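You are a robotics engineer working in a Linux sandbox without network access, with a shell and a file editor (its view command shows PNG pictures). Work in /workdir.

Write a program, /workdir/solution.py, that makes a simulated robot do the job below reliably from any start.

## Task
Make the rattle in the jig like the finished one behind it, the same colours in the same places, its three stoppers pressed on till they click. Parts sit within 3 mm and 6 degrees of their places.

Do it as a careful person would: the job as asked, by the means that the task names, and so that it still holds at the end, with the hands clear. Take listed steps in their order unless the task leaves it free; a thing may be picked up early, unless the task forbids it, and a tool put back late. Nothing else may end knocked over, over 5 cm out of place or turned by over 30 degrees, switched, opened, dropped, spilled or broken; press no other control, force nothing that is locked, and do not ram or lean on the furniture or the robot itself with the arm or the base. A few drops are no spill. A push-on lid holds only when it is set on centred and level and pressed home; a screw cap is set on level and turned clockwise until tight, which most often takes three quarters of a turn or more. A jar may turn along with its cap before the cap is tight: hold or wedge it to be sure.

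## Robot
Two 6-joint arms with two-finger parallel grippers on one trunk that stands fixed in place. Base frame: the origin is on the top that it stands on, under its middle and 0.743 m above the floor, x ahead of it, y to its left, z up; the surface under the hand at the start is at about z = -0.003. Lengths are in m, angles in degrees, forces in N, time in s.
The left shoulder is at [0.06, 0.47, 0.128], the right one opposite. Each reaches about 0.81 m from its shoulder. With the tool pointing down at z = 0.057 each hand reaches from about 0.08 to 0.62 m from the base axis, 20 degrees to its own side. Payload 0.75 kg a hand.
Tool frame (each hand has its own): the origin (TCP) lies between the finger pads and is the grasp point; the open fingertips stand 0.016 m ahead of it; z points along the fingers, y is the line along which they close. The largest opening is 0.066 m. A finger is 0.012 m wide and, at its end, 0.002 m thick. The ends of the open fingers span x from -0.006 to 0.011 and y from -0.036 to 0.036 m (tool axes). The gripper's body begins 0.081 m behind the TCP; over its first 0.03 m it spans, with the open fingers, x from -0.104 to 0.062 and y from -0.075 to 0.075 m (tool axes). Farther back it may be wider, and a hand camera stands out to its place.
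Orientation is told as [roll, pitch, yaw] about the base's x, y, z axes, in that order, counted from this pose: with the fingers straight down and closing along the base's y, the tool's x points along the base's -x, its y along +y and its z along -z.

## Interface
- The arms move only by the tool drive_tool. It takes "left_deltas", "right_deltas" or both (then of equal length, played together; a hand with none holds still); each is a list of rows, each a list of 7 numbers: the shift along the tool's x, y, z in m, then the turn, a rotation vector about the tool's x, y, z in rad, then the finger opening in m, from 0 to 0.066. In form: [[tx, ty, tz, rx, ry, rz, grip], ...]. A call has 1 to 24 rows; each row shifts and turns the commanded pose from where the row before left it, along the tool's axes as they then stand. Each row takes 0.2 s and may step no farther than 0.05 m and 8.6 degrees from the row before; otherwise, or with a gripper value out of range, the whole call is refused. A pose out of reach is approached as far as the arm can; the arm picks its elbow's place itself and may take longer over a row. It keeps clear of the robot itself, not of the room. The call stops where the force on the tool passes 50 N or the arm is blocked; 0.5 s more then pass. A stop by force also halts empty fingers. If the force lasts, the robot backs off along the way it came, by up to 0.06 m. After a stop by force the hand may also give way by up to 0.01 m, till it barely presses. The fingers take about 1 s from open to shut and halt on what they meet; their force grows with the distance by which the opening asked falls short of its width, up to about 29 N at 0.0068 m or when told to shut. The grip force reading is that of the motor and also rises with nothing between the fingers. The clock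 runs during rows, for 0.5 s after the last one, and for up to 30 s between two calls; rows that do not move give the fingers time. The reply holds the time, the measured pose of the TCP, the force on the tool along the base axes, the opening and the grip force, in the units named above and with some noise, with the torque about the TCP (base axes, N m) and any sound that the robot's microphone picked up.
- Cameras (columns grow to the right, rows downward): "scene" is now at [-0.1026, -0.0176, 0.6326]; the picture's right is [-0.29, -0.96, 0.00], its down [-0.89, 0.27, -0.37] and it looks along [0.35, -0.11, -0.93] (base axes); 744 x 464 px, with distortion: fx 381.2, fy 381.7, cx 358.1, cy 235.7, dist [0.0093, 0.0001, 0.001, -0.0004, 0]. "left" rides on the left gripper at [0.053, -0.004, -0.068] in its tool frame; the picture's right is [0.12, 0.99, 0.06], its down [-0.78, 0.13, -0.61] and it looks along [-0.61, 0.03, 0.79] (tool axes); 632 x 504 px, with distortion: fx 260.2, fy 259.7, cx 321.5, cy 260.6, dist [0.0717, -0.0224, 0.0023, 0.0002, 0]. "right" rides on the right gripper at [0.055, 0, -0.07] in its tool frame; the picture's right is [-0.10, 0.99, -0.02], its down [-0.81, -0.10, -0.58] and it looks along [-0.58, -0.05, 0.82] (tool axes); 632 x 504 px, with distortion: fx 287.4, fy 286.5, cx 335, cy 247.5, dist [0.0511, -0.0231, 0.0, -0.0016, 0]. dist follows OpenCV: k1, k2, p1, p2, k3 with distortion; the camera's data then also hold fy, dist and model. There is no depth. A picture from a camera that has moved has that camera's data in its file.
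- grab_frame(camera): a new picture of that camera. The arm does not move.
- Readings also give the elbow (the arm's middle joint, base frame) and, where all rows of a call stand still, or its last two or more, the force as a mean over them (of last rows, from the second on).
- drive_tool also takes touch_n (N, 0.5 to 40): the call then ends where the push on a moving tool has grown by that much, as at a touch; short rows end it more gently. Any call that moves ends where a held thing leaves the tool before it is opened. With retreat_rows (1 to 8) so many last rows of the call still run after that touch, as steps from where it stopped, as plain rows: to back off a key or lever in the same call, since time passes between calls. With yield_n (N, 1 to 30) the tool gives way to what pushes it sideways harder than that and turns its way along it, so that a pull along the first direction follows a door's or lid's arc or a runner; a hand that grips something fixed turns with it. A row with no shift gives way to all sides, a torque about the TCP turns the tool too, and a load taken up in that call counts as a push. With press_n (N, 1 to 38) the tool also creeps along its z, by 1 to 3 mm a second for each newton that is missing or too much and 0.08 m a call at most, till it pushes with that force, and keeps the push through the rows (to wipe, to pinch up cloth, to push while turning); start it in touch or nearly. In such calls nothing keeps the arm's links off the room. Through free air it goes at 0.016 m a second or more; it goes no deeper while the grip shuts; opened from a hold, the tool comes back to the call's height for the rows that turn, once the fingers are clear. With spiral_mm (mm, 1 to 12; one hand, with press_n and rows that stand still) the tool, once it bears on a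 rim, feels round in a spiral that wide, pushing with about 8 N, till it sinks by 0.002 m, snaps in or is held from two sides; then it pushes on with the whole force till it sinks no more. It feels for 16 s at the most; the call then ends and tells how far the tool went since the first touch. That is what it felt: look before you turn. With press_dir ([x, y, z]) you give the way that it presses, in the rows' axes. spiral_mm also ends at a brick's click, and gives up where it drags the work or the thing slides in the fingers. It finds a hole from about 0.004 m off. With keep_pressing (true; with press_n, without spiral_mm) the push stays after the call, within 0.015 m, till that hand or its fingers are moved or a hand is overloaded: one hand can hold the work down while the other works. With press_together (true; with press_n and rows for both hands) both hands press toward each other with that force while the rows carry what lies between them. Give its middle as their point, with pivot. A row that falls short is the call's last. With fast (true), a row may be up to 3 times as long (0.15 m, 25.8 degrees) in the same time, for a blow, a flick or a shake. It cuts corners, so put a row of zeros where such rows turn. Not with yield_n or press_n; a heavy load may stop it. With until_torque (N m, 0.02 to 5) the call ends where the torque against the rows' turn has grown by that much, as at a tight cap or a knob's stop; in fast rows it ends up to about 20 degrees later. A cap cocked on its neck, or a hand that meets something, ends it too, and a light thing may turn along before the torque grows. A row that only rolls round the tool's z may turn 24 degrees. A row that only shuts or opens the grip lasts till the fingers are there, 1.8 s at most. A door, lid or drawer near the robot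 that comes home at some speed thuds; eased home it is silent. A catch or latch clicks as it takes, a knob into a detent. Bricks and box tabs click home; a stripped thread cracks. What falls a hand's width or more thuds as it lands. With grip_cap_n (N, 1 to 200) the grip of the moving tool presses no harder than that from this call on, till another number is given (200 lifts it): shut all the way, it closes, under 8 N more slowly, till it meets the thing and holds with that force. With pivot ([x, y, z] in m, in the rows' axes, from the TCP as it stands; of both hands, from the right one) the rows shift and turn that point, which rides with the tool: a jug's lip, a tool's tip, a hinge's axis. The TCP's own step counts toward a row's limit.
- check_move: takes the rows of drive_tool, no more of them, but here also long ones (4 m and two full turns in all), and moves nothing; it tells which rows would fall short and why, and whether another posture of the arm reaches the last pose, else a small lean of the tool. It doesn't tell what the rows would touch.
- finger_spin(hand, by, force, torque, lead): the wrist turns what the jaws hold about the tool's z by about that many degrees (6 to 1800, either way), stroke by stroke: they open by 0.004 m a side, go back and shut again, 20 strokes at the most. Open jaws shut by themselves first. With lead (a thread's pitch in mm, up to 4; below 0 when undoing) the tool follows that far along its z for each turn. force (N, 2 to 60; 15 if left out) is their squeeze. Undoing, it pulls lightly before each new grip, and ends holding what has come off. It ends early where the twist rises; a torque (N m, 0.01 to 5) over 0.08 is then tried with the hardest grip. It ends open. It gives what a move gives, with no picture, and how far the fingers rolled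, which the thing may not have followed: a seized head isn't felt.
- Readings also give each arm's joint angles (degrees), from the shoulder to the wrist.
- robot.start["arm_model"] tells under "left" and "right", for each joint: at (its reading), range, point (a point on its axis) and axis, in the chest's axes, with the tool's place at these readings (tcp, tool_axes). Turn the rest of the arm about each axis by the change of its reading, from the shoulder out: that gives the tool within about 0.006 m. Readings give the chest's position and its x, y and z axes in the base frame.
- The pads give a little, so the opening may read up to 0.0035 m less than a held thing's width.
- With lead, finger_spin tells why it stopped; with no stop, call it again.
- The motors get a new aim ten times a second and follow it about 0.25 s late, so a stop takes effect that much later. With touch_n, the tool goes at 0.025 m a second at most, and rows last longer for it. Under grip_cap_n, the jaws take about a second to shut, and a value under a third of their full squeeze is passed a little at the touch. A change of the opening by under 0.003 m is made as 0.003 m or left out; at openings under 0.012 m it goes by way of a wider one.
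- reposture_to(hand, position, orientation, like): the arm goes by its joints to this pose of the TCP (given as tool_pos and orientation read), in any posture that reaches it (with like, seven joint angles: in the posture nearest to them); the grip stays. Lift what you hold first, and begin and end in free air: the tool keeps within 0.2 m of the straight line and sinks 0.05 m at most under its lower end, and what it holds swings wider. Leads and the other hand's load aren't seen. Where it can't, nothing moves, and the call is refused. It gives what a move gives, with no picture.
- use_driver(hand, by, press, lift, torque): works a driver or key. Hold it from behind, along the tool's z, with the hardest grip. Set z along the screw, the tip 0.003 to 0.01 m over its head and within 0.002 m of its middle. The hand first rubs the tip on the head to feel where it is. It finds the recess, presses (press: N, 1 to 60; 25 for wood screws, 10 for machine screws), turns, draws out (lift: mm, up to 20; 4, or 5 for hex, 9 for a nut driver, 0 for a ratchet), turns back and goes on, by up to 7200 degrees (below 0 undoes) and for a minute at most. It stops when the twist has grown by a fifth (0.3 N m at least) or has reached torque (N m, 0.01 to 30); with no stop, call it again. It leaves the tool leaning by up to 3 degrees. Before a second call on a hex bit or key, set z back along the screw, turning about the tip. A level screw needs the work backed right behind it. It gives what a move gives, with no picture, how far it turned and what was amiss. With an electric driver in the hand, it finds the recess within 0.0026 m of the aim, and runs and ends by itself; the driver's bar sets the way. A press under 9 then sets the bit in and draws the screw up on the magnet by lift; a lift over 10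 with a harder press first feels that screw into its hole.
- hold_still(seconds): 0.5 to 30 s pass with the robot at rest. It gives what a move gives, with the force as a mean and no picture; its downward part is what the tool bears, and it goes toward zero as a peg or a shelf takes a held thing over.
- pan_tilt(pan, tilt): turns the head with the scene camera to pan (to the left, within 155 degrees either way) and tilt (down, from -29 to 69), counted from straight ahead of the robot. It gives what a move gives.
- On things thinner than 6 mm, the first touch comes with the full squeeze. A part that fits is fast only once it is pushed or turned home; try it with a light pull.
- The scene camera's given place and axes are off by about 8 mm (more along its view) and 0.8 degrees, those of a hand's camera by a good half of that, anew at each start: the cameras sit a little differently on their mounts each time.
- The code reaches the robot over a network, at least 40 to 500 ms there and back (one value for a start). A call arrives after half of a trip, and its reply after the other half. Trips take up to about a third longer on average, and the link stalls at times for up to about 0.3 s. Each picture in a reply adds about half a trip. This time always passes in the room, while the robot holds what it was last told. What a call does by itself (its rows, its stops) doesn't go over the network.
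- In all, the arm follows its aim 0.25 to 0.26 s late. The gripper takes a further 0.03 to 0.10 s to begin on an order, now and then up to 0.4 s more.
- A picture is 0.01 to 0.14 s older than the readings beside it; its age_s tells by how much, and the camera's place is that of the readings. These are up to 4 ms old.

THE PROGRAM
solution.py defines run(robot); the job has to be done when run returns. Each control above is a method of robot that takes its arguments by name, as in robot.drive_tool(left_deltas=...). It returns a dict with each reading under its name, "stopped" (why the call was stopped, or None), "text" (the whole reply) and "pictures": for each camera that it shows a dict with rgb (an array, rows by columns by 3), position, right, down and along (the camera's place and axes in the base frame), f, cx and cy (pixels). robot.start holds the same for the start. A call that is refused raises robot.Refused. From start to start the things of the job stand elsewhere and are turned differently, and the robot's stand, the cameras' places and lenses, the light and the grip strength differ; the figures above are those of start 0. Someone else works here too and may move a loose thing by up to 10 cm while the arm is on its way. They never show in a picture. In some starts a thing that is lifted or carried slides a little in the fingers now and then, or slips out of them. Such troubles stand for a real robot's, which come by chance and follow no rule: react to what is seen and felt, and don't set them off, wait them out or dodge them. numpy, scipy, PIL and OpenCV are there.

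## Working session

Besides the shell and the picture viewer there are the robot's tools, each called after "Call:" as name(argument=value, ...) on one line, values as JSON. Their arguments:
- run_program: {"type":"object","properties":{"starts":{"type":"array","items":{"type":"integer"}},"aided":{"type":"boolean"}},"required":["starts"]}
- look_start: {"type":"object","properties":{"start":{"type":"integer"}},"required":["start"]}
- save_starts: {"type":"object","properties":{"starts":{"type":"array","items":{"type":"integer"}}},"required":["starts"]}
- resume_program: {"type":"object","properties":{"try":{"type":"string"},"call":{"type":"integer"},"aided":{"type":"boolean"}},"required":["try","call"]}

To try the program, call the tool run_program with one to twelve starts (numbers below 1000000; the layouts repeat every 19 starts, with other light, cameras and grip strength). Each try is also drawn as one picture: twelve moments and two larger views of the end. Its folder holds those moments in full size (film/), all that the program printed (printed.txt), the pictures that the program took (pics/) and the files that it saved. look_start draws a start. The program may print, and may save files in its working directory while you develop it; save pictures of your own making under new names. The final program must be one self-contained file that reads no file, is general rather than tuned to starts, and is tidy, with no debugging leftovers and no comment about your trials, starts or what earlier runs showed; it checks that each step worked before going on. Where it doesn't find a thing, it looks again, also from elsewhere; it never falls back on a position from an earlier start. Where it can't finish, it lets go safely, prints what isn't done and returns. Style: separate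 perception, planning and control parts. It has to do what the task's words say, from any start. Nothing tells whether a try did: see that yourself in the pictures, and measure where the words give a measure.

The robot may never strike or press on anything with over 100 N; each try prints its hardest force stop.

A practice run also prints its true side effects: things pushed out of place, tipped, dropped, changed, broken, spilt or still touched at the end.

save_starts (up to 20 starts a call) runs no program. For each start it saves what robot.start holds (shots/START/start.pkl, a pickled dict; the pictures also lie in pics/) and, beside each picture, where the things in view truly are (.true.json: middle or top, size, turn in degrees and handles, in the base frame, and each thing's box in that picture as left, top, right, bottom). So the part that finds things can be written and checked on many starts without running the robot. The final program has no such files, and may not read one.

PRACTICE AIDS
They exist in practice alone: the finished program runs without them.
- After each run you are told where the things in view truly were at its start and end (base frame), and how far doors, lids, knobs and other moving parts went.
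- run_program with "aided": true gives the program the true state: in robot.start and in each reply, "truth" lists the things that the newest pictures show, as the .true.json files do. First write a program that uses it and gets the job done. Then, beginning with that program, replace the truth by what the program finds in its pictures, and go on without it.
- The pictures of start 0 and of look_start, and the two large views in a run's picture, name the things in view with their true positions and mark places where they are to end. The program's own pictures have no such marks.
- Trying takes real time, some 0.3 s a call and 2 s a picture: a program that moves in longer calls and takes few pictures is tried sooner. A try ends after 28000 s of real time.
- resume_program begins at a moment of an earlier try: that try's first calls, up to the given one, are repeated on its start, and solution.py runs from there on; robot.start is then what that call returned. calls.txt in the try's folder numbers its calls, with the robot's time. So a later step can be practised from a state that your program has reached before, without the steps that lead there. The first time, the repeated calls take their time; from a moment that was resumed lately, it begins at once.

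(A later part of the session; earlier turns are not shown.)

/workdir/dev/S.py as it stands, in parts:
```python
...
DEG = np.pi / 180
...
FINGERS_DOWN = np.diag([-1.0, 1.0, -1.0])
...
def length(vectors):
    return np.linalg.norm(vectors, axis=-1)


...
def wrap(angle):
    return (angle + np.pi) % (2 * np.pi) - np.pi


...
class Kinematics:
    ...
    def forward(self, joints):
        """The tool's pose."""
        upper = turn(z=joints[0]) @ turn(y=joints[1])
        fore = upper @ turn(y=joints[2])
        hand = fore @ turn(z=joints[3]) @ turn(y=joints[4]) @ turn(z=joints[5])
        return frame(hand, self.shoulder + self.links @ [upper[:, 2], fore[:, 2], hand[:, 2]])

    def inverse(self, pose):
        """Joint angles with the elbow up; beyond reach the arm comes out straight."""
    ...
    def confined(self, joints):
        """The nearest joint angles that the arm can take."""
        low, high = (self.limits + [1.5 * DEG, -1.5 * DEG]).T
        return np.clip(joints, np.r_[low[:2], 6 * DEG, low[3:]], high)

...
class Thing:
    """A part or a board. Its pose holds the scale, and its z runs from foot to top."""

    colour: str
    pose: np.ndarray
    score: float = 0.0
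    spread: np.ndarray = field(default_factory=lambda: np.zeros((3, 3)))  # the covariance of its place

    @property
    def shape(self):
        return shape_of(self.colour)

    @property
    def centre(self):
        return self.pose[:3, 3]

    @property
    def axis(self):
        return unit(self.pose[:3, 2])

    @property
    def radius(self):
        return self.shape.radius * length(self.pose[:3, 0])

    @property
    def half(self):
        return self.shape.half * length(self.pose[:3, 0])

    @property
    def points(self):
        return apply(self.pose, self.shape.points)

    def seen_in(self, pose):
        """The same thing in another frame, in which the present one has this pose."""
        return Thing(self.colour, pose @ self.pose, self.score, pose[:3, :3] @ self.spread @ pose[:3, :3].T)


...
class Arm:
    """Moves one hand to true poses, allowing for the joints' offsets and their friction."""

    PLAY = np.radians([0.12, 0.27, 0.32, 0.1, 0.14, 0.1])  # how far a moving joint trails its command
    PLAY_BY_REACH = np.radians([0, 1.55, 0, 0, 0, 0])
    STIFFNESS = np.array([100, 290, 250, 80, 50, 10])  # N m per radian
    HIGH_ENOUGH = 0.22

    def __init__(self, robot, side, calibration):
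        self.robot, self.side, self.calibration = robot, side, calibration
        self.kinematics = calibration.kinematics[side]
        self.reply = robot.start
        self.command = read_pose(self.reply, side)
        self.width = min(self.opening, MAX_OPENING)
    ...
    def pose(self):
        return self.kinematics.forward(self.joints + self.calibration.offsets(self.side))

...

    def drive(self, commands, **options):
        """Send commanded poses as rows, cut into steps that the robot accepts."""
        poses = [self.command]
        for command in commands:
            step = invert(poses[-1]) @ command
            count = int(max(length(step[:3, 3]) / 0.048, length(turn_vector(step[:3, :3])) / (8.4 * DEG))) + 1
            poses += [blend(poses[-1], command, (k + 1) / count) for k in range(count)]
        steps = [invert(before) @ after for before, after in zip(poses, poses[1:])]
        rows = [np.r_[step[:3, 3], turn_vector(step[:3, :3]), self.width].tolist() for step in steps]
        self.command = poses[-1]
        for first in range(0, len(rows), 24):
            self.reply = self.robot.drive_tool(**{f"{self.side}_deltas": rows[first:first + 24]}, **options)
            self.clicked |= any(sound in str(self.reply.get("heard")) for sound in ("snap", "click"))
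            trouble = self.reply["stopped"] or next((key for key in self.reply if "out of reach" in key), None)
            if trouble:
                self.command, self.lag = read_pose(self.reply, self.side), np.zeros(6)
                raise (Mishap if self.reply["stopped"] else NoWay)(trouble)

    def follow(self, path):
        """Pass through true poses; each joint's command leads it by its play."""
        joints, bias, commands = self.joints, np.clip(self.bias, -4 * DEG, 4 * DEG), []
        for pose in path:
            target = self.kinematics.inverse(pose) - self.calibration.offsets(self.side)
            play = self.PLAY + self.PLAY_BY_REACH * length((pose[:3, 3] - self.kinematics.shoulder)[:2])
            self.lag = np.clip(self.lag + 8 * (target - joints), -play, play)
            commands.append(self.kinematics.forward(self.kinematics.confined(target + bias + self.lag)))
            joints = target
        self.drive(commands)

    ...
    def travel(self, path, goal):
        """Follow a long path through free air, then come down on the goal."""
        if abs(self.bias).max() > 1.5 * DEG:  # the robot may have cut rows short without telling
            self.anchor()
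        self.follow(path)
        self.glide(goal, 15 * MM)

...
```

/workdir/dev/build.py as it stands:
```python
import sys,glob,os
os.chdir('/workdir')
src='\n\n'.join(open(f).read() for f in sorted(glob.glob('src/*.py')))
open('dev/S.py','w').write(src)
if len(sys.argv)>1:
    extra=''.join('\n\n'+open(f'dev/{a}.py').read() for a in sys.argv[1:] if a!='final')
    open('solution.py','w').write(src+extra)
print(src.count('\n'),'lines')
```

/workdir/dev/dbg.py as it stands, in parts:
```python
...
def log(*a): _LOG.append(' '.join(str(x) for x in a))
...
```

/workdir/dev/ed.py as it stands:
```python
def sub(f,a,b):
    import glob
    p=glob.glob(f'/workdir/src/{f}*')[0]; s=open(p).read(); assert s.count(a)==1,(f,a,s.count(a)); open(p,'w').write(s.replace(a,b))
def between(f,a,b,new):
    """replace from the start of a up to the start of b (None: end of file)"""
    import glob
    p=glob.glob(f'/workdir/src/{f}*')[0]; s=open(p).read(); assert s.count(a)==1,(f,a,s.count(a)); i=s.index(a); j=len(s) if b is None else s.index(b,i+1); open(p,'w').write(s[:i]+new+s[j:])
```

Call:
run_program(starts=[140,99,149,152,153,146,147,148])

```text
start 140: the program ran to its end; ended at 1056 s after 709 calls; force stops 0; side effects: none; picture: runs/052_start140/film.png
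truly, at the start (base frame, m): red bottle top middle [0.112, 0.239, 0.024], turned -113.0 degrees; white bead middle [0.35, -0.125, 0.006], turned -59.0 degrees; yellow bottle top middle [0.156, 0.364, 0.024], turned -113.0 degrees; green bottle top middle [0.135, 0.301, 0.024], turned 58.0 degrees; black bead middle [0.217, -0.254, 0.006], turned 167.0 degrees; red bottle top middle [0.221, 0.341, 0.024], turned 66.0 degrees; yellow bottle top middle [0.199, 0.276, 0.024], turned 85.0 degrees; blue bead middle [0.393, -0.095, 0.006], turned -44.0 degrees; green bottle top middle [0.178, 0.215, 0.024], turned 71.0 degrees; stopper middle [0.384, -0.193, 0.019], turned -33.0 degrees; stopper middle [0.446, -0.312, 0.019], turned 91.0 degrees; stopper middle [0.363, -0.436, 0.006], turned 112.0 degrees; bead board middle [0.385, -0.287, 0.007], turned -63.0 degrees; bottle top board middle [0.167, 0.289, 0.011], turned -109.0 degrees
truly, at the end (base frame, m): red bottle top middle [0.275, 0.007, 0.024], turned 149.0 degrees; white bead middle [0.275, 0.007, 0.036], turned -56.0 degrees; yellow bottle top middle [0.275, 0.006, 0.044], turned 117.0 degrees; green bottle top middle [0.287, -0.13, 0.044], turned -47.0 degrees; red bottle top middle [0.282, -0.062, 0.044], turned -67.0 degrees; yellow bottle top middle [0.288, -0.131, 0.024], turned -27.0 degrees; blue bead middle [0.288, -0.132, 0.036], turned -127.0 degrees; green bottle top middle [0.282, -0.062, 0.024], turned -29.0 degrees; stopper middle [0.274, 0.007, 0.065], turned -63.0 degrees; stopper middle [0.281, -0.062, 0.065], turned 52.0 degrees; stopper middle [0.287, -0.131, 0.065], turned 109.0 degrees; bottle top board middle [0.167, 0.291, 0.011], turned -109.0 degrees; bead board middle [0.385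, -0.287, 0.007], turned -63.0 degrees
calls 709 cpu 56 filled [4, 4, 4] 245close_on

start 99: the program ran to its end; ended at 993 s after 681 calls; force stops 0; side effects: none; picture: runs/052_start99/film.png
truly, at the start (base frame, m): red bottle top middle [0.357, 0.354, 0.014], turned 73.0 degrees; white bead middle [0.187, -0.366, -0.002], turned 88.0 degrees; yellow bottle top middle [0.419, 0.297, 0.014], turned 93.0 degrees; green bottle top middle [0.359, 0.296, 0.014], turned -81.0 degrees; black bead middle [0.165, -0.209, -0.002], turned 60.0 degrees; red bottle top middle [0.419, 0.358, 0.014], turned 87.0 degrees; yellow bottle top middle [0.36, 0.237, 0.014], turned 88.0 degrees; blue bead middle [0.37, -0.265, -0.002], turned -117.0 degrees; green bottle top middle [0.421, 0.24, 0.014], turned -87.0 degrees; stopper middle [0.303, -0.202, 0.009], turned 116.0 degrees; stopper middle [0.304, -0.306, 0.009], turned -29.0 degrees; rattle stick middle [0.253, -0.004, 0.025], turned -89.0 degrees; finished rattle middle [0.483, -0.001, 0.099], turned -89.0 degrees; bottle top board middle [0.389, 0.297, 0.003], turned -89.0 degrees; bead board middle [0.278, -0.284, -0.001], turned -87.0 degrees
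truly, at the end (base frame, m): red bottle top middle [0.254, 0.016, 0.014], turned -62.0 degrees; yellow bottle top middle [0.256, -0.108, 0.014], turned -70.0 degrees; green bottle top middle [0.255, -0.047, 0.014], turned 147.0 degrees; red bottle top middle [0.254, -0.046, 0.031], turned -72.0 degrees; yellow bottle top middle [0.253, 0.015, 0.031], turned -40.0 degrees; green bottle top middle [0.255, -0.109, 0.031], turned 73.0 degrees; stopper middle [0.253, 0.015, 0.05], turned 72.0 degrees; stopper middle [0.254, -0.046, 0.05], turned -66.0 degrees; stopper middle [0.255, -0.108, 0.05], turned 17.0 degrees; bead board middle [0.278, -0.284, -0.001], turned -87.0 degrees; bottle top board middle [0.389, 0.297, 0.003], turned -89.0 degrees
calls 681 cpu 54 filled [4, 4, 4] 374close_on

start 149: the program ran to its end; ended at 1059 s after 728 calls; force stops 0; side effects: none; picture: runs/052_start149/film.png
truly, at the start (base frame, m): red bottle top middle [0.431, 0.155, 0.019], turned 79.0 degrees; white bead middle [0.408, -0.072, 0.001], turned 84.0 degrees; yellow bottle top middle [0.354, 0.281, 0.019], turned -89.0 degrees; green bottle top middle [0.36, 0.214, 0.019], turned 78.0 degrees; black bead middle [0.225, -0.158, 0.002], turned -158.0 degrees; red bottle top middle [0.424, 0.285, 0.019], turned 76.0 degrees; yellow bottle top middle [0.364, 0.149, 0.019], turned -75.0 degrees; blue bead middle [0.197, -0.427, 0.014], turned -151.0 degrees; green bottle top middle [0.429, 0.221, 0.019], turned -90.0 degrees; stopper middle [0.239, -0.242, 0.014], turned -70.0 degrees; stopper middle [0.246, -0.279, 0.014], turned -138.0 degrees; stopper middle [0.274, -0.356, 0.014], turned 99.0 degrees; rattle stick middle [0.285, -0.022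, 0.032], turned -88.0 degrees; finished rattle middle [0.515, -0.014, 0.102], turned -88.0 degrees; bottle top board middle [0.393, 0.218, 0.007], turned -86.0 degrees; bead board middle [0.226, -0.325, 0.003], turned -79.0 degrees
truly, at the end (base frame, m): red bottle top middle [0.286, -0.07, 0.039], turned 100.0 degrees; yellow bottle top middle [0.283, -0.001, 0.039], turned 53.0 degrees; green bottle top middle [0.289, -0.138, 0.039], turned -60.0 degrees; red bottle top middle [0.284, -0.001, 0.02], turned 162.0 degrees; yellow bottle top middle [0.287, -0.139, 0.02], turned -179.0 degrees; blue bead middle [0.287, -0.139, 0.032], turned -178.0 degrees; green bottle top middle [0.285, -0.07, 0.02], turned 5.0 degrees; stopper middle [0.287, -0.138, 0.06], turned -160.0 degrees; stopper middle [0.283, -0.001, 0.06], turned 163.0 degrees; stopper middle [0.285, -0.069, 0.06], turned 68.0 degrees; bead board middle [0.226, -0.325, 0.003], turned -79.0 degrees; bottle top board middle [0.393, 0.218, 0.007], turned -86.0 degrees
calls 728 cpu 72 filled [4, 4, 4] 329sight

start 152: the program ran to its end; ended at 798 s after 598 calls; force stops 0; side effects: none; picture: runs/052_start152/film.png
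truly, at the start (base frame, m): red bottle top middle [0.127, 0.276, 0.021], turned 94.0 degrees; white bead middle [0.169, -0.35, 0.005], turned 107.0 degrees; yellow bottle top middle [0.142, 0.214, 0.021], turned -76.0 degrees; green bottle top middle [0.063, 0.257, 0.021], turned -68.0 degrees; black bead middle [0.358, -0.095, 0.005], turned -108.0 degrees; red bottle top middle [0.08, 0.199, 0.021], turned 112.0 degrees; yellow bottle top middle [0.095, 0.137, 0.021], turned 109.0 degrees; blue bead middle [0.318, -0.485, 0.005], turned -47.0 degrees; green bottle top middle [0.158, 0.154, 0.021], turned 89.0 degrees; stopper middle [0.295, -0.258, 0.017], turned -97.0 degrees; stopper middle [0.259, -0.337, 0.017], turned -16.0 degrees; stopper middle [0.268, -0.42, 0.017], turned 8.0 degrees; finished rattle middle [0.462, -0.057, 0.105], turned -86.0 degrees; rattle stick middle [0.232, -0.073, 0.034], turned -86.0 degrees; bead board middle [0.267, -0.344, 0.006], turned -79.0 degrees; bottle top board middle [0.112, 0.205, 0.01], turned -75.0 degrees
truly, at the end (base frame, m): red bottle top middle [0.235, -0.117, 0.04], turned -12.0 degrees; yellow bottle top middle [0.23, -0.052, 0.04], turned -176.0 degrees; green bottle top middle [0.24, -0.183, 0.04], turned -164.0 degrees; red bottle top middle [0.231, -0.052, 0.022], turned 43.0 degrees; yellow bottle top middle [0.242, -0.183, 0.022], turned 40.0 degrees; blue bead middle [0.241, -0.183, 0.033], turned -41.0 degrees; green bottle top middle [0.237, -0.117, 0.022], turned -13.0 degrees; stopper middle [0.231, -0.052, 0.06], turned -119.0 degrees; stopper middle [0.24, -0.183, 0.06], turned -45.0 degrees; stopper middle [0.236, -0.117, 0.06], turned 0.0 degrees; bead board middle [0.267, -0.344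, 0.006], turned -79.0 degrees; bottle top board middle [0.11, 0.211, 0.01], turned -76.0 degrees; rattle stick middle [0.233, -0.072, 0.034], turned -86.0 degrees
calls 598 cpu 52 filled [4, 4, 4]

start 153: the program ran to its end; ended at 1135 s after 688 calls; force stops 0; side effects: none; picture: runs/052_start153/film.png
truly, at the start (base frame, m): red bottle top middle [0.156, 0.203, 0.019], turned 99.0 degrees; white bead middle [0.222, -0.278, 0.003], turned -21.0 degrees; yellow bottle top middle [0.224, 0.255, 0.019], turned -94.0 degrees; green bottle top middle [0.212, 0.135, 0.019], turned 96.0 degrees; black bead middle [0.289, -0.15, 0.003], turned -164.0 degrees; red bottle top middle [0.149, 0.141, 0.019], turned -99.0 degrees; yellow bottle top middle [0.16, 0.262, 0.019], turned 83.0 degrees; blue bead middle [0.385, -0.374, 0.003], turned 17.0 degrees; green bottle top middle [0.219, 0.197, 0.019], turned 89.0 degrees; stopper middle [0.328, -0.301, 0.014], turned 105.0 degrees; stopper middle [0.373, -0.451, 0.003], turned 50.0 degrees; stopper middle [0.214, -0.551, 0.003], turned -74.0 degrees; finished rattle middle [0.439, -0.118, 0.104], turned -94.0 degrees; rattle stick middle [0.209, -0.104, 0.031], turned -94.0 degrees; bottle top board middle [0.187, 0.199, 0.007], turned -96.0 degrees; bead board middle [0.312, -0.358, 0.004], turned -84.0 degrees
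truly, at the end (base frame, m): red bottle top middle [0.207, -0.146, 0.037], turned -15.0 degrees; yellow bottle top middle [0.203, -0.209, 0.019], turned 140.0 degrees; green bottle top middle [0.207, -0.146, 0.019], turned -4.0 degrees; black bead middle [0.207, -0.147, 0.03], turned 104.0 degrees; red bottle top middle [0.21, -0.085, 0.019], turned 152.0 degrees; yellow bottle top middle [0.21, -0.085, 0.037], turned -39.0 degrees; blue bead middle [0.204, -0.21, 0.03], turned 17.0 degrees; green bottle top middle [0.203, -0.21, 0.037], turned -33.0 degrees; stopper middle [0.207, -0.147, 0.056], turned -84.0 degrees; stopper middle [0.21, -0.084, 0.056], turned 126.0 degrees; stopper middle [0.203, -0.21, 0.056], turned -52.0 degrees; bead board middle [0.311, -0.358, 0.004], turned -84.0 degrees; bottle top board middle [0.186, 0.2, 0.007], turned -95.0 degrees; finished rattle middle [0.439, -0.118, 0.104], turned -94.0 degrees; rattle stick middle [0.209, -0.103, 0.031], turned -93.0 degrees
calls 688 cpu 61 filled [4, 4, 4] 253check_held

start 146: the program ran to its end; ended at 850 s after 693 calls; force stops 0; side effects: none; picture: runs/052_start146/film.png
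truly, at the start (base frame, m): red bottle top middle [0.371, 0.331, 0.022], turned -63.0 degrees; white bead middle [0.285, -0.323, 0.005], turned 42.0 degrees; yellow bottle top middle [0.358, 0.394, 0.022], turned 99.0 degrees; green bottle top middle [0.292, 0.38, 0.022], turned 103.0 degrees; black bead middle [0.178, -0.301, 0.005], turned 133.0 degrees; red bottle top middle [0.307, 0.318, 0.022], turned -64.0 degrees; yellow bottle top middle [0.385, 0.271, 0.022], turned -69.0 degrees; blue bead middle [0.235, -0.129, 0.015], turned 1.0 degrees; green bottle top middle [0.32, 0.254, 0.022], turned 98.0 degrees; stopper middle [0.348, -0.232, 0.017], turned -13.0 degrees; stopper middle [0.362, -0.288, 0.017], turned -85.0 degrees; stopper middle [0.379, -0.33, 0.017], turned 122.0 degrees; rattle stick middle [0.261, 0.022, 0.034], turned -86.0 degrees; finished rattle middle [0.491, 0.039, 0.105], turned -86.0 degrees; bottle top board middle [0.339, 0.324, 0.01], turned -77.0 degrees; bead board middle [0.36, -0.296, 0.006], turned -75.0 degrees
truly, at the end (base frame, m): red bottle top middle [0.261, 0.042, 0.022], turned 148.0 degrees; yellow bottle top middle [0.26, 0.043, 0.041], turned -67.0 degrees; green bottle top middle [0.27, -0.091, 0.041], turned -56.0 degrees; red bottle top middle [0.264, -0.025, 0.041], turned 150.0 degrees; yellow bottle top middle [0.271, -0.091, 0.022], turned 108.0 degrees; green bottle top middle [0.266, -0.024, 0.022], turned -26.0 degrees; stopper middle [0.265, -0.025, 0.061], turned -46.0 degrees; stopper middle [0.27, -0.091, 0.061], turned -103.0 degrees; stopper middle [0.26, 0.042, 0.061], turned 101.0 degrees; bottle top board middle [0.337, 0.325, 0.01], turned -77.0 degrees; bead board middle [0.36,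 -0.296, 0.006], turned -75.0 degrees
calls 693 cpu 54 filled [4, 4, 4]

start 147: the program ran to its end; ended at 833 s after 642 calls; force stops 0; side effects: none; picture: runs/052_start147/film.png
truly, at the start (base frame, m): red bottle top middle [0.343, 0.183, 0.023], turned 79.0 degrees; white bead middle [0.297, -0.365, 0.018], turned -53.0 degrees; yellow bottle top middle [0.345, 0.31, 0.023], turned 98.0 degrees; green bottle top middle [0.276, 0.185, 0.023], turned 76.0 degrees; black bead middle [0.354, -0.471, 0.006], turned 63.0 degrees; red bottle top middle [0.278, 0.249, 0.023], turned -86.0 degrees; yellow bottle top middle [0.278, 0.313, 0.023], turned -101.0 degrees; blue bead middle [0.402, -0.347, 0.006], turned 8.0 degrees; green bottle top middle [0.342, 0.248, 0.023], turned -68.0 degrees; stopper middle [0.259, -0.255, 0.006], turned -21.0 degrees; stopper middle [0.265, -0.336, 0.018], turned 34.0 degrees; stopper middle [0.293, -0.434, 0.018], turned -53.0 degrees; bottle top board middle [0.31, 0.248, 0.011], turned -91.0 degrees; bead board middle [0.247, -0.366, 0.007], turned -76.0 degrees; finished rattle middle [0.516, -0.059, 0.107], turned -86.0 degrees; rattle stick middle [0.286, -0.074, 0.036], turned -86.0 degrees
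truly, at the end (base frame, m): red bottle top middle [0.287, -0.052, 0.024], turned -45.0 degrees; yellow bottle top middle [0.285, -0.052, 0.042], turned -54.0 degrees; green bottle top middle [0.29, -0.119, 0.024], turned -42.0 degrees; red bottle top middle [0.29, -0.119, 0.042], turned 147.0 degrees; yellow bottle top middle [0.295, -0.185, 0.024], turned 111.0 degrees; blue bead middle [0.295, -0.185, 0.035], turned 7.0 degrees; green bottle top middle [0.294, -0.185, 0.042], turned 153.0 degrees; stopper middle [0.294, -0.185, 0.062], turned -111.0 degrees; stopper middle [0.29, -0.119, 0.062], turned 5.0 degrees; stopper middle [0.286, -0.053, 0.062], turned -123.0 degrees; bead board middle [0.247, -0.366, 0.007], turned -76.0 degrees; bottle top board middle [0.31, 0.248, 0.011], turned -91.0 degrees; rattle stick middle [0.287, -0.073, 0.036], turned -86.0 degrees
calls 642 cpu 53 filled [4, 4, 4]

start 148: the program ran to its end; ended at 865 s after 701 calls; force stops 0; side effects: none; picture: runs/052_start148/film.png
truly, at the start (base frame, m): red bottle top middle [0.337, 0.214, 0.022], turned 55.0 degrees; white bead middle [0.166, -0.147, 0.007], turned -32.0 degrees; yellow bottle top middle [0.365, 0.268, 0.022], turned 94.0 degrees; green bottle top middle [0.284, 0.243, 0.022], turned -104.0 degrees; black bead middle [0.256, -0.455, 0.007], turned -69.0 degrees; red bottle top middle [0.313, 0.162, 0.022], turned 71.0 degrees; yellow bottle top middle [0.26, 0.191, 0.022], turned -103.0 degrees; blue bead middle [0.338, -0.174, 0.007], turned -30.0 degrees; green bottle top middle [0.31, 0.294, 0.022], turned 63.0 degrees; stopper middle [0.19, -0.256, 0.018], turned 55.0 degrees; stopper middle [0.214, -0.31, 0.018],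 turned 146.0 degrees; stopper middle [0.295, -0.469, 0.007], turned 73.0 degrees; rattle stick middle [0.281, -0.035, 0.033], turned -93.0 degrees; finished rattle middle [0.511, -0.048, 0.108], turned -93.0 degrees; bottle top board middle [0.312, 0.229, 0.011], turned -117.0 degrees; bead board middle [0.21, -0.318, 0.008], turned -60.0 degrees
truly, at the end (base frame, m): red bottle top middle [0.283, -0.016, 0.023], turned -148.0 degrees; yellow bottle top middle [0.276, -0.137, 0.023], turned -55.0 degrees; green bottle top middle [0.275, -0.137, 0.039], turned 120.0 degrees; red bottle top middle [0.279, -0.076, 0.039], turned -67.0 degrees; yellow bottle top middle [0.283, -0.016, 0.039], turned 131.0 degrees; green bottle top middle [0.279, -0.076, 0.023], turned -85.0 degrees; stopper middle [0.275, -0.137, 0.058], turned 33.0 degrees; stopper middle [0.279, -0.077, 0.058], turned 94.0 degrees; stopper middle [0.282, -0.017, 0.058], turned 74.0 degrees; bead board middle [0.21, -0.318, 0.008], turned -60.0 degrees; bottle top board middle [0.31, 0.228, 0.011], turned -117.0 degrees
calls 701 cpu 61 filled [4, 4, 4] 82close_on
```

```bash
cd /workdir/dev; grep -h ANCHOR ../runs/052_*/log.txt | cut -c1-140 | awk 'NR<=60'; cat > t105.py <<'EOF'
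import glob,re,numpy as np,sys
np.set_printoptions(precision=1,suppress=True,linewidth=200)
B=[];M1=[];M2=[];T=[]
for f in sorted(sum((glob.glob(f'/workdir/runs/{int(r):03d}_*/log.txt') for r in sys.argv[1:]),[])):
    for seg in open(f).read().split('travel bias*10')[1:]:
        g=lambda s:np.array(s.split(),float)
        m=re.findall(r'miss \[(.*?)\]',seg)[:2]
        if len(m)<2: continue
        B.append(g(re.match(r' \[(.*?)\]',seg).group(1))/10); M1.append(g(m[0])); M2.append(g(m[1])); T.append((f.split('/')[3],re.findall(r'#(\d+) .*?\[(.*?)\]',seg)[:3]))
B,M1,M2=map(np.array,(B,M1,M2)); P=[0,.3,1,10,50,90,99,100]
print(len(B),'bias',np.percentile(abs(B).max(1),P),'median',np.median(B,0),'sd',B.std(0))
for M in (M1,M2): print('z',np.percentile(M[:,2],P),'xy',np.percentile(np.hypot(*M[:,:2].T),P))
for M in (M1,M2):
    for i in np.argsort(M[:,2])[:4]: print(M1[i],M2[i],B[i],T[i])
EOF
python3 t105.py 52
```

```text
      ANCHOR left  [292.4 300.1 349.8] moved [0. 0. 0.] 0.9 0.0659 None
      ANCHOR right  [ 395.6 -470.2  204.4] moved [ 0.2  0.  -0.5] 3.9 0.0659 None
      ANCHOR right  [288.4 -19.  144.5] moved [ 0.1  0.3 -2.7] 1.6000000000000014 0.0659 None
      ANCHOR left  [266.2  93.8 172.9] moved [ 0.2  0.3 -1. ] 2.0999999999999943 0.0659 None
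      ANCHOR left  [264.2  23.1 136.6] moved [-0.4  0.4 -1.9] 1.7000000000000028 0.0659 None
      ANCHOR right  [375.2 -87.8 140.8] moved [-0.4  0.3 -2.3] 1.5 0.0659 None
      ANCHOR right  [380.8 -29.6 141.1] moved [-0.1 -0.1 -3.1] 1.5999999999999943 0.0659 None
      ANCHOR right  [341.3 -64.6 162.3] moved [-0.2 -0.6 -3.9] 1.6000000000000085 0.0659 None
      ANCHOR left  [270.3  53.7  51.8] moved [-0.1  0.3 -2.5] 1.099999999999909 0.0454 None
      ANCHOR right  [ 262.1 -470.   239.4] moved [0.  0.  0.2] 45.89999999999998 0.0301 None
      ANCHOR right  [269.7  63.1  65.3] moved [-0.5 -0.7 -5.2] 1.6000000000000227 0.0326 None
      ANCHOR right  [278.3   9.8  89.4] moved [-0.3 -0.7 -2.5] 1.8999999999999773 0.0454 None
      ANCHOR left  [269.9  54.9  53.7] moved [ 0.1  0.3 -1.6] 1.1000000000000227 0.0448 None
      ANCHOR right  [270.8  63.3  61.8] moved [-0.5 -0.  -3.7] 1.6000000000000227 0.0317 None
      ANCHOR right  [270.5  62.7  66.3] moved [-0.4 -0.3 -4.1] 1.6000000000000227 0.0333 None
      ANCHOR right  [ 418.5 -217.4   93.5] moved [-0.2 -0.4 -1.6] 3.7999999999999545 0.0659 None
      ANCHOR right  [276.5   9.4 106.7] moved [-0.1 -0.1 -2.8] 1.2000000000000455 0.0048 None
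      ANCHOR left  [255.4 331.5 342.6] moved [0. 0. 0.] 0.8 0.066 None
      ANCHOR right  [289.3 -21.8 216.4] moved [ 0.6 -0.3 -1.4] 3.3 0.066 None
      ANCHOR right  [274.7 -65.8 132.3] moved [ 0.1 -0.7 -2.5] 1.0 0.066 None
      ANCHOR right  [272.5 -72.2 132.9] moved [ 0.1 -0.1 -0.6] 1.0 0.066 None
      ANCHOR right  [263.9  21.8 130.8] moved [ 0.4 -0.3 -2.2] 1.0 0.066 None
      ANCHOR right  [374.1 -21.5 142.1] moved [-0.1 -0.5 -2.6] 1.0 0.066 None
      ANCHOR right  [372.8 -48.8 146.9] moved [-0.3 -0.8 -5.1] 0.8999999999999915 0.066 None
      ANCHOR left  [414.8 336.7  91.3] moved [-0.   0.1 -0.1] 0.9000000000000057 0.066 None
      ANCHOR right  [271.8  42.2  81.3] moved [ 0.1 -0.6 -2.5] 1.299999999999983 0.0424 None
      ANCHOR left  [267.8  81.1  61. ] moved [-0.2  0.2 -1. ] 0.8000000000000114 0.0438 None
      ANCHOR right  [268.7  88.3  64.7] moved [-0.2 -0.6 -3.1] 1.0 0.0309 None
      ANCHOR right  [276.7 -25.7  82.4] moved [-0.2 -0.3 -1.4] 1.3000000000000114 0.0438 None
      ANCHOR right  [268.7  90.7  64.1] moved [ 0.3 -0.4 -3.3] 0.8999999999999773 0.0315 None
      ANCHOR left  [501.5 685.   91. ] moved [-0.5 -0.1 -1.3] 0.9000000000000341 0.066 None
      ANCHOR left  [517.2 619.5  91.7] moved [-0.2  0.1 -1.6] 1.6000000000000227 0.066 None
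      ANCHOR right  [ 494.4 -629.6   89.4] moved [-0.4 -0.  -1.2] 0.9000000000000341 0.066 None
      ANCHOR right  [ 505.5 -688.    88.1] moved [-0.4  0.3 -1.9] 2.400000000000034 0.066 None
      ANCHOR right  [275.7  42.3  96.7] moved [ 0.  -0.2 -2.7] 1.1000000000000227 0.0293 None
      ANCHOR right  [281.3 -23.6 100. ] moved [-0.  -0.2 -1.5] 1.099999999999966 0.0293 None
      ANCHOR right  [273.1  89.8  64.8] moved [-0.  -0.9 -4. ] 1.0 0.0306 None
      ANCHOR right  [273.5  44.8  86.8] moved [-0.5  0.  -3. ] 1.2000000000000455 0.0436 None
      ANCHOR right  [270.2  91.4  63.1] moved [-0.2 -0.4 -4. ] 1.0 0.0309 None
      ANCHOR right  [280.  -23.7  80.4] moved [-0.2 -0.2 -1.6] 1.2999999999999545 0.0439 None
      ANCHOR right  [269.8  91.6  62.6] moved [-0.1 -0.8 -3.6] 1.0 0.0319 None
      ANCHOR right  [275.7  42.6 104.9] moved [-0.1 -0.4 -3.3] 0.8999999999999773 0.0049 None
      ANCHOR right  [280.5 -25.  103.9] moved [-0.3 -0.4 -1.8] 1.0 0.0049 None
      ANCHOR left  [356.5 295.  219.8] moved [ 0.  -0.1  0. ] 0.8 0.0661 None
      ANCHOR right  [ 375.2 -651.4  205.1] moved [ 0.3 -0.1 -1. ] 3.5 0.0661 None
      ANCHOR right  [299.  -72.7 130. ] moved [-0.2  0.5 -1.9] 1.1999999999999993 0.0661 None
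      ANCHOR left  [284.5  21.7 174.4] moved [ 0.2  0.3 -2.5] 1.6000000000000014 0.0661 None
      ANCHOR left  [279.5 -27.4 136.1] moved [ 0.1  0.2 -2.4] 1.2000000000000028 0.0661 None
      ANCHOR left  [280.8  22.3 135.2] moved [-0.  -0.  -1.1] 1.1999999999999957 0.0661 None
      ANCHOR left  [284.9  12.7 134.9] moved [-0.  -0.5 -1.8] 1.2000000000000028 0.0661 None
      ANCHOR left  [279.1 -34.2 135.6] moved [ 0.1 -0.2 -1.8] 1.2000000000000028 0.0661 None
      ANCHOR right  [ 390.1 -115.7  132.8] moved [-0.8 -0.1 -3.6] 1.0999999999999943 0.0661 None
      ANCHOR left  [387.9 191.1  80.4] moved [-0.1 -0.  -0.9] 1.0999999999999943 0.0661 None
      ANCHOR left  [284.4  -9.6  56. ] moved [-0.5  0.9 -1.8] 0.9000000000000057 0.0437 None
      ANCHOR right  [291.9 -51.5  84.5] moved [-0.  -0.  -1.8] 1.3000000000000114 0.0437 None
      ANCHOR left  [286.   -7.7  47.9] moved [ 0.1  0.7 -2.9] 0.9000000000000057 0.0437 None
      ANCHOR left  [285.7  -6.5  51.3] moved [-0.3  1.4 -3.4] 1.0 0.0433 None
      ANCHOR left  [384.8 329.1  85.2] moved [-0.3 -0.2 -0. ] 1.1000000000000227 0.0661 None
      ANCHOR left  [287.3  -5.2  52.9] moved [-0.1  0.3 -3.3] 0.8999999999999773 0.0437 None
      ANCHOR right  [284.7  -0.   58.8] moved [-0.6 -0.4 -3. ] 1.1000000000000227 0.0315 None
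759 bias [0.2 0.2 0.3 0.5 1.1 1.7 2.1 3.1] median [ 0.  -1.1 -0.4  0.   0.   0. ] sd [0.2 0.5 0.3 0.2 0.2 0.3]
z [-19.2 -17.5 -15.6 -10.5  -1.2   2.9   6.    7.3] xy [0.1 0.1 0.2 0.5 1.6 3.2 4.9 5.9]
z [-6.2 -4.7 -4.1 -1.7  0.2  1.8  3.5 19.1] xy [0.  0.  0.1 0.3 0.8 1.6 2.7 4.2]
[  1.   -4.1 -19.2] [-0.5  1.8  1.6] [ 2.5  0.4 -0.4 -1.7  0.1  2.4] ('052_start140', [('417', '271.8  55.8  84.8'), ('418', '270.3  61.5  59.4'), ('420', '271.7  59.9  46.5')])
[ -4.9  -0.1 -18.6] [1.2 1.  3.5] [ 0.4  0.  -0.5  0.1  0.   0.5] ('052_start140', [('234', '264.9  60.2  85.4'), ('235', '271.   61.1  61.2'), ('237', '268.7  60.3  48.4')])
[  0.1  -4.4 -17.8] [1.  0.6 2.1] [ 2.9  0.1 -0.5 -1.7  0.1  3.1] ('052_start99', [('439', '258.7  44.4  64.2'), ('440', '259.8  49.3  49.4'), ('442', '258.6  52.   38.5')])
[  0.1  -0.6 -16.6] [ 0.3 -0.3 -0.4] [ 0.  -0.1 -0.7  0.   0.  -0.1] ('052_start146', [('462', '264.   83.1  81.6'), ('463', '263.8  82.7  50.3'), ('465', '263.5  82.8  43.1')])
[-0.2  1.8 -5.8] [-0.4  0.3 -6.2] [-0.1 -1.6 -0.3  0.2 -0.2 -0.3] ('052_start152', [('39', '228.6  23.4 124.2'), ('40', '228.2  22.9 121.4'), ('41', '228.   21.4 121. ')])
[-2.7  2.1 -7.2] [-0.5  0.9 -5. ] [ 0.4 -0.4 -0.6  0.1  0.   0.5] ('052_start146', [('49', '367.  -22.9 131.2'), ('50', '369.2 -24.1 133.3')])
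[-2.8  0.2 -5.8] [-0.2 -0.1 -4.7] [ 0.2 -1.8 -0.1 -0.1  0.   0.3] ('052_start149', [('66', '445.7 295.2  68.1'), ('67', '448.3 294.9  69.2')])
[1.8 0.9 0.8] [-1.4 -1.4 -4.6] [-0.1 -1.4 -0.6  0.1 -0.2  0. ] ('052_start149', [('246', '442.7 -99.3 105.3'), ('247', ' 439.5 -101.6  100.1')])
```

```bash
cd /workdir/dev && cat > t106.py <<'EOF'
import glob,re,numpy as np,sys
np.set_printoptions(precision=2,suppress=True,linewidth=200)
g=lambda s:np.array(s.split(),float); PLAY=np.array([0.12, 0.27, 0.32, 0.1, 0.14, 0.1]); D=[]
for k,f in enumerate(sorted(sum((glob.glob(f'/workdir/runs/{int(r):03d}_*/log.txt') for r in sys.argv[1:]),[]))):
    last={};side=None;pend=None
    for l in open(f):
        m=re.search(r'#(\d+) t\d+ (\w) n\d+ \[(.*?)\]',l)
        if m:
            side=m.group(2)
            if pend is not None and side in last and last[side][1] is not None:
                p,lag=last[side]; D.append((k,side=='l',np.hypot(p[0]-60,p[1]-(470 if side=='l' else -470)),int(m.group(1)),*lag,*pend))
            pend=None; last[side]=[g(m.group(3)),last.get(side,[0,None])[1]]
        m=re.search(r'lag \[(.*?)\]',l)
        if m: last[side][1]=g(m.group(1))*PLAY
        m=re.search(r'travel bias\*10 \[(.*?)\]',l)
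        if m: pend=g(m.group(1))/10
D=np.array(D); r=D[:,2]; lag=D[:,4:10]; b=D[:,10:]
for j in (1,2):
    for lo,hi in ((150,230),(230,330),(330,430),(430,520),(520,700)):
        line=f'j{j} r{lo}-{hi}'
        for s in (-1,1):
            q=(r>lo)&(r<=hi)&(lag[:,j]*s>0.25)
            line+=f' | dir{s} n{q.sum()} lag {np.median(lag[q,j]):.2f} bias {np.percentile(b[q,j],[5,50,95]) if q.any() else ""}'
        print(line)
for k in range(int(D[-1,0])+1):
    print(k,[round(float(np.median(b[(D[:,0]==k)&(D[:,1]==s)&(r>400),1])),2) for s in (0,1)],'parked waist',b[(D[:,0]==k)&(D[:,1]==0)&(r<230),0].round(1))
EOF
python3 t106.py 52 2>/dev/null
```

```text
j1 r150-230 | dir-1 n82 lag -0.59 bias [-0.89 -0.51 -0.16] | dir1 n79 lag 0.59 bias [-0.55 -0.25  0.03]
j1 r230-330 | dir-1 n84 lag -0.73 bias [-1.27 -0.89 -0.58] | dir1 n40 lag 0.70 bias [-0.92 -0.56 -0.26]
j1 r330-430 | dir-1 n146 lag -0.86 bias [-1.58 -1.24 -0.85] | dir1 n41 lag 0.84 bias [-1.17 -0.93 -0.62]
j1 r430-520 | dir-1 n162 lag -1.00 bias [-1.86 -1.52 -1.11] | dir1 n23 lag 0.97 bias [-1.42 -1.16 -0.08]
j1 r520-700 | dir-1 n69 lag -1.11 bias [-2.22 -1.68 -0.2 ] | dir1 n6 lag 1.11 bias [-1.71 -1.35 -1.14]
j2 r150-230 | dir-1 n86 lag -0.32 bias [-0.85 -0.49 -0.2 ] | dir1 n71 lag 0.32 bias [-0.54 -0.2   0.12]
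j2 r230-330 | dir-1 n81 lag -0.32 bias [-0.68 -0.4  -0.11] | dir1 n44 lag 0.32 bias [-0.51 -0.25  0.12]
j2 r330-430 | dir-1 n142 lag -0.32 bias [-0.78 -0.39 -0.12] | dir1 n45 lag 0.32 bias [-0.55 -0.14  0.23]
j2 r430-520 | dir-1 n146 lag -0.32 bias [-0.85 -0.44  0.01] | dir1 n40 lag 0.32 bias [-0.5  -0.24  0.34]
j2 r520-700 | dir-1 n63 lag -0.32 bias [-1.11 -0.58  0.07] | dir1 n12 lag 0.32 bias [-0.68 -0.17  0.51]
0 [-1.16, -1.33] parked waist [-0.2  0.3  0.2  0.   0.4  2.5  0.3  0.4  0.7]
1 [-1.58, -1.31] parked waist [ 0.2  0.4 -0.1  0.  -0.1 -0.2  0.5 -0.2 -0.2 -0.1  0.4  0.   0.2]
2 [-1.45, -1.74] parked waist [-0.3 -0.4  0.3  0.2 -0.3  0.2  0.  -0.1]
3 [-1.56, -1.39] parked waist [ 0.6  0.1 -0.1 -0.4 -0.1  0.1  0.1  0.4 -0.3  0.2  0.  -0.2  0.1  0.1  0.4]
4 [-1.55, -1.53] parked waist [ 0.4 -0.   0.   0.   0.1  0.1 -0.1  0.  -0.1 -0.2  0.   0.  -0.4]
5 [-1.51, -1.68] parked waist [ 0.4  0.1  0.  -0.  -0.2  0.1 -0.2  0.3 -0.  -0.1  0.   0.5]
6 [-1.35, -1.67] parked waist [ 0.5 -0.6 -0.3  0.   0.  -0.9 -0.   0.3  0.2 -0.3  0.1  0. ]
7 [-1.35, -1.22] parked waist [ 0.   0.3  0.2  0.1  0.2  0.1 -0.  -0.4 -0.3  2.9 -0.1]
```

```bash
cd /workdir && for x in 052_start140:417 052_start99:439; do f=runs/${x%%:*}/log.txt; n=${x##*:}; echo == $x; awk -v n="#$n " 'index($0,n){print; exit} {print}' $f | grep -E "#[0-9]+ t[0-9]+ r |ANCHOR right" -A1 -B1 | grep -E " r n|miss|ANCHOR|bias" | tail -14 | cut -c1-170; done
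```

```text
== 052_start140:417
      miss [0.1 0.1 0.2] dq*10 [ 0.1  0.6 -1.1 -0.5  1.2  0.3] lag [-0.6 -2.3 -1.   0.9  1.   0. ]
    #383 t578 r n6 [ 291.1 -131.3   77.3] [-0.9, 1.8, 4.5] F [1.5, 2.0, 4.8] w11.5>17.3/17.4   
      miss [-0.7  0.3  2.4] dq*10 [ 1.1 -3.  -0.4 -0.1  2.   1.1] lag [-1.   3.4  1.   1.  -1.  -1. ]
    #385 t581 r n3 [ 291.1 -131.3   77.2] [-0.8, 1.9, 4.5] F [-2.0, -2.5, -2.2] w30.5>30.1/0.0 {'grip_cap_n': 200}  
    #386 t582 r n4 [ 291.8 -133.   100.7] [-1.1, 2.1, 4.2] F [-0.2, 1.4, -8.1] w30.5>30.1/0.1   
      miss [ 0.7 -1.8 -1.4] dq*10 [-2.   1.3  1.1 -0.4  1.2  1.3] lag [-1.  -3.4 -1.  -0.5  1.   1. ]
      travel bias*10 [ 2.5  3.1 -1.1 -3.6 -1.2  2.3]
    #388 t587 r n18 [ 260.6 -472.9  236.2] [1.4, 0.3, -1.0] F [9.9, 1.0, 4.0] w30.5>30.1/0.1   
      miss [ 0.3 -3.2 -1.4] dq*10 [-19.4   2.    1.4  10.6  -0.9 -19.1] lag [-1.  -2.2  1.   1.   1.  -1. ]
    #389 t588 r n1 [ 259.7 -469.8  237.4] [0.6, -0.1, -1.0] F [2.7, -0.7, -4.8] w30.5>30.1/0.0   
      miss [-0.6 -0.  -0.1] dq*10 [-2.6 -2.5  2.   2.6 -1.4 -2.9] lag [ 1.  -2.2 -1.  -1.   1.   1. ]
      travel bias*10 [ 24.6   3.6  -4.4 -16.8   1.1  24.4]
      ANCHOR right  [ 262.1 -470.   239.4] moved [0.  0.  0.2] 45.89999999999998 0.0301 None
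    #417 t640 r n22 [271.8  55.8  84.8] [1.1, 1.5, 94.6] F [-9.0, -22.2, -3.6] w48.8>49.3/0.0   
== 052_start99:439
      miss [-0.4  0.1  0.7] dq*10 [-0.2 -2.2  2.6  1.7 -2.5 -0.2] lag [-1.  4.  1.  1. -1.  1.]
    #405 t611 r n8 [263.5   3.4  51.1] [-0.9, 2.9, 3.2] F [0.9, 4.0, 5.2] w22.4>28.9/9.1   
      miss [ 0.5  0.2 -1. ] dq*10 [-0.4  2.  -1.8 -0.1  0.6  0.4] lag [-1.   4.   1.   0.2 -1.   1. ]
    #407 t613 r n3 [262.7   3.5  50.3] [-0.9, 3.1, 3.2] F [-2.0, -1.5, 3.7] w41.4>41.8/0.1 {'grip_cap_n': 200}  
    #408 t615 r n4 [262.2   2.2  74.5] [-0.9, 3.1, 3.4] F [-1.1, -0.9, -7.8] w41.4>41.8/0.2   
      miss [-0.3 -1.4 -0.8] dq*10 [-0.1 -2.9  6.6 -0.5 -3.7  0.1] lag [-1. -4. -1.  1.  1. -1.]
      travel bias*10 [  0.8   1.4 -10.7  -1.3   6.8   0.9]
    #410 t620 r n21 [ 253.7 -467.3  242.2] [4.8, 2.2, 3.8] F [9.0, 0.9, 5.1] w41.4>41.8/0.0   
      miss [-0.  -4.2  2.5] dq*10 [-23.6   0.7  -5.2  11.8   5.1 -23.7] lag [-1.  -2.2  1.   0.9  1.  -1. ]
    #411 t621 r n1 [ 253.3 -463.8  239.6] [3.9, 2.4, 3.8] F [7.9, -0.9, 6.1] w41.4>41.8/0.1   
      miss [-0.1 -0.5  0.1] dq*10 [-4.8 -0.1 -0.1  3.5  0.4 -6.1] lag [ 1.  -2.2  1.  -1.  -1.   1. ]
      travel bias*10 [ 29.2   0.8  -5.3 -16.6   1.3  30.8]
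      ANCHOR right  [ 262.5 -470.5  239.6] moved [0.1 0.3 0.1] 44.80000000000007 0.0418 None
    #439 t671 r n22 [258.7  44.4  64.2] [5.1, 2.5, 94.5] F [-10.2, -23.9, -3.0] w44.3>44.8/0.1   
```

```bash
cd /workdir/dev && python3 - <<'EOF'
from ed import *
sub('50', '''    STIFFNESS = ''', '''    SAG = np.radians([0, 0, 0.33, 0, 0, 0])  # how far a joint gives way under the arm's weight
    SAG_BY_REACH = np.radians([0, 2.75, 0, 0, 0, 0])
    STIFFNESS = ''')
between('50', '''    @property
    def bias(self):''', '    def drive(', '''    @property
    def bias(self):
        """How far each joint is off its command, beyond what its play and its sag explain."""
        return wrap(self.kinematics.inverse(self.command) - self.joints - self.lag + self.sag(self.pose))

    def reach(self, pose):
        return length((pose[:3, 3] - self.kinematics.shoulder)[:2])

    def sag(self, pose):
        return self.SAG + self.SAG_BY_REACH * self.reach(pose)

    def anchor(self):
        """Command the present pose outright, so that it is known where the rows count from."""
        command = self.kinematics.forward(self.joints + self.lag - self.sag(self.pose))
        orientation = Rotation.from_matrix(command[:3, :3] @ FINGERS_DOWN.T).as_euler("xyz", degrees=True)
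        with contextlib.suppress(self.robot.Refused):
            self.reply = self.robot.reposture_to(hand=self.side, position=command[:3, 3].tolist(),
                                                 orientation=orientation.tolist(),
                                                 like=self.reply[f"{self.side}_joint angles"])
            self.command = command

''')
sub('50', '''            play = self.PLAY + self.PLAY_BY_REACH * length((pose[:3, 3] - self.kinematics.shoulder)[:2])
''', '''            play = self.PLAY + self.PLAY_BY_REACH * self.reach(pose)
''')
sub('50', '''            commands.append(self.kinematics.forward(self.kinematics.confined(target + bias + self.lag)))
''', '''            lead = bias + self.lag - self.sag(pose)
            commands.append(self.kinematics.forward(self.kinematics.confined(target + lead)))
''')
sub('50', "abs(self.bias).max() > 1.5 * DEG", "abs(self.bias).max() > 1.3 * DEG")
EOF
python3 build.py && python3 build.py dbg
```

```text
1945 lines
1945 lines
```

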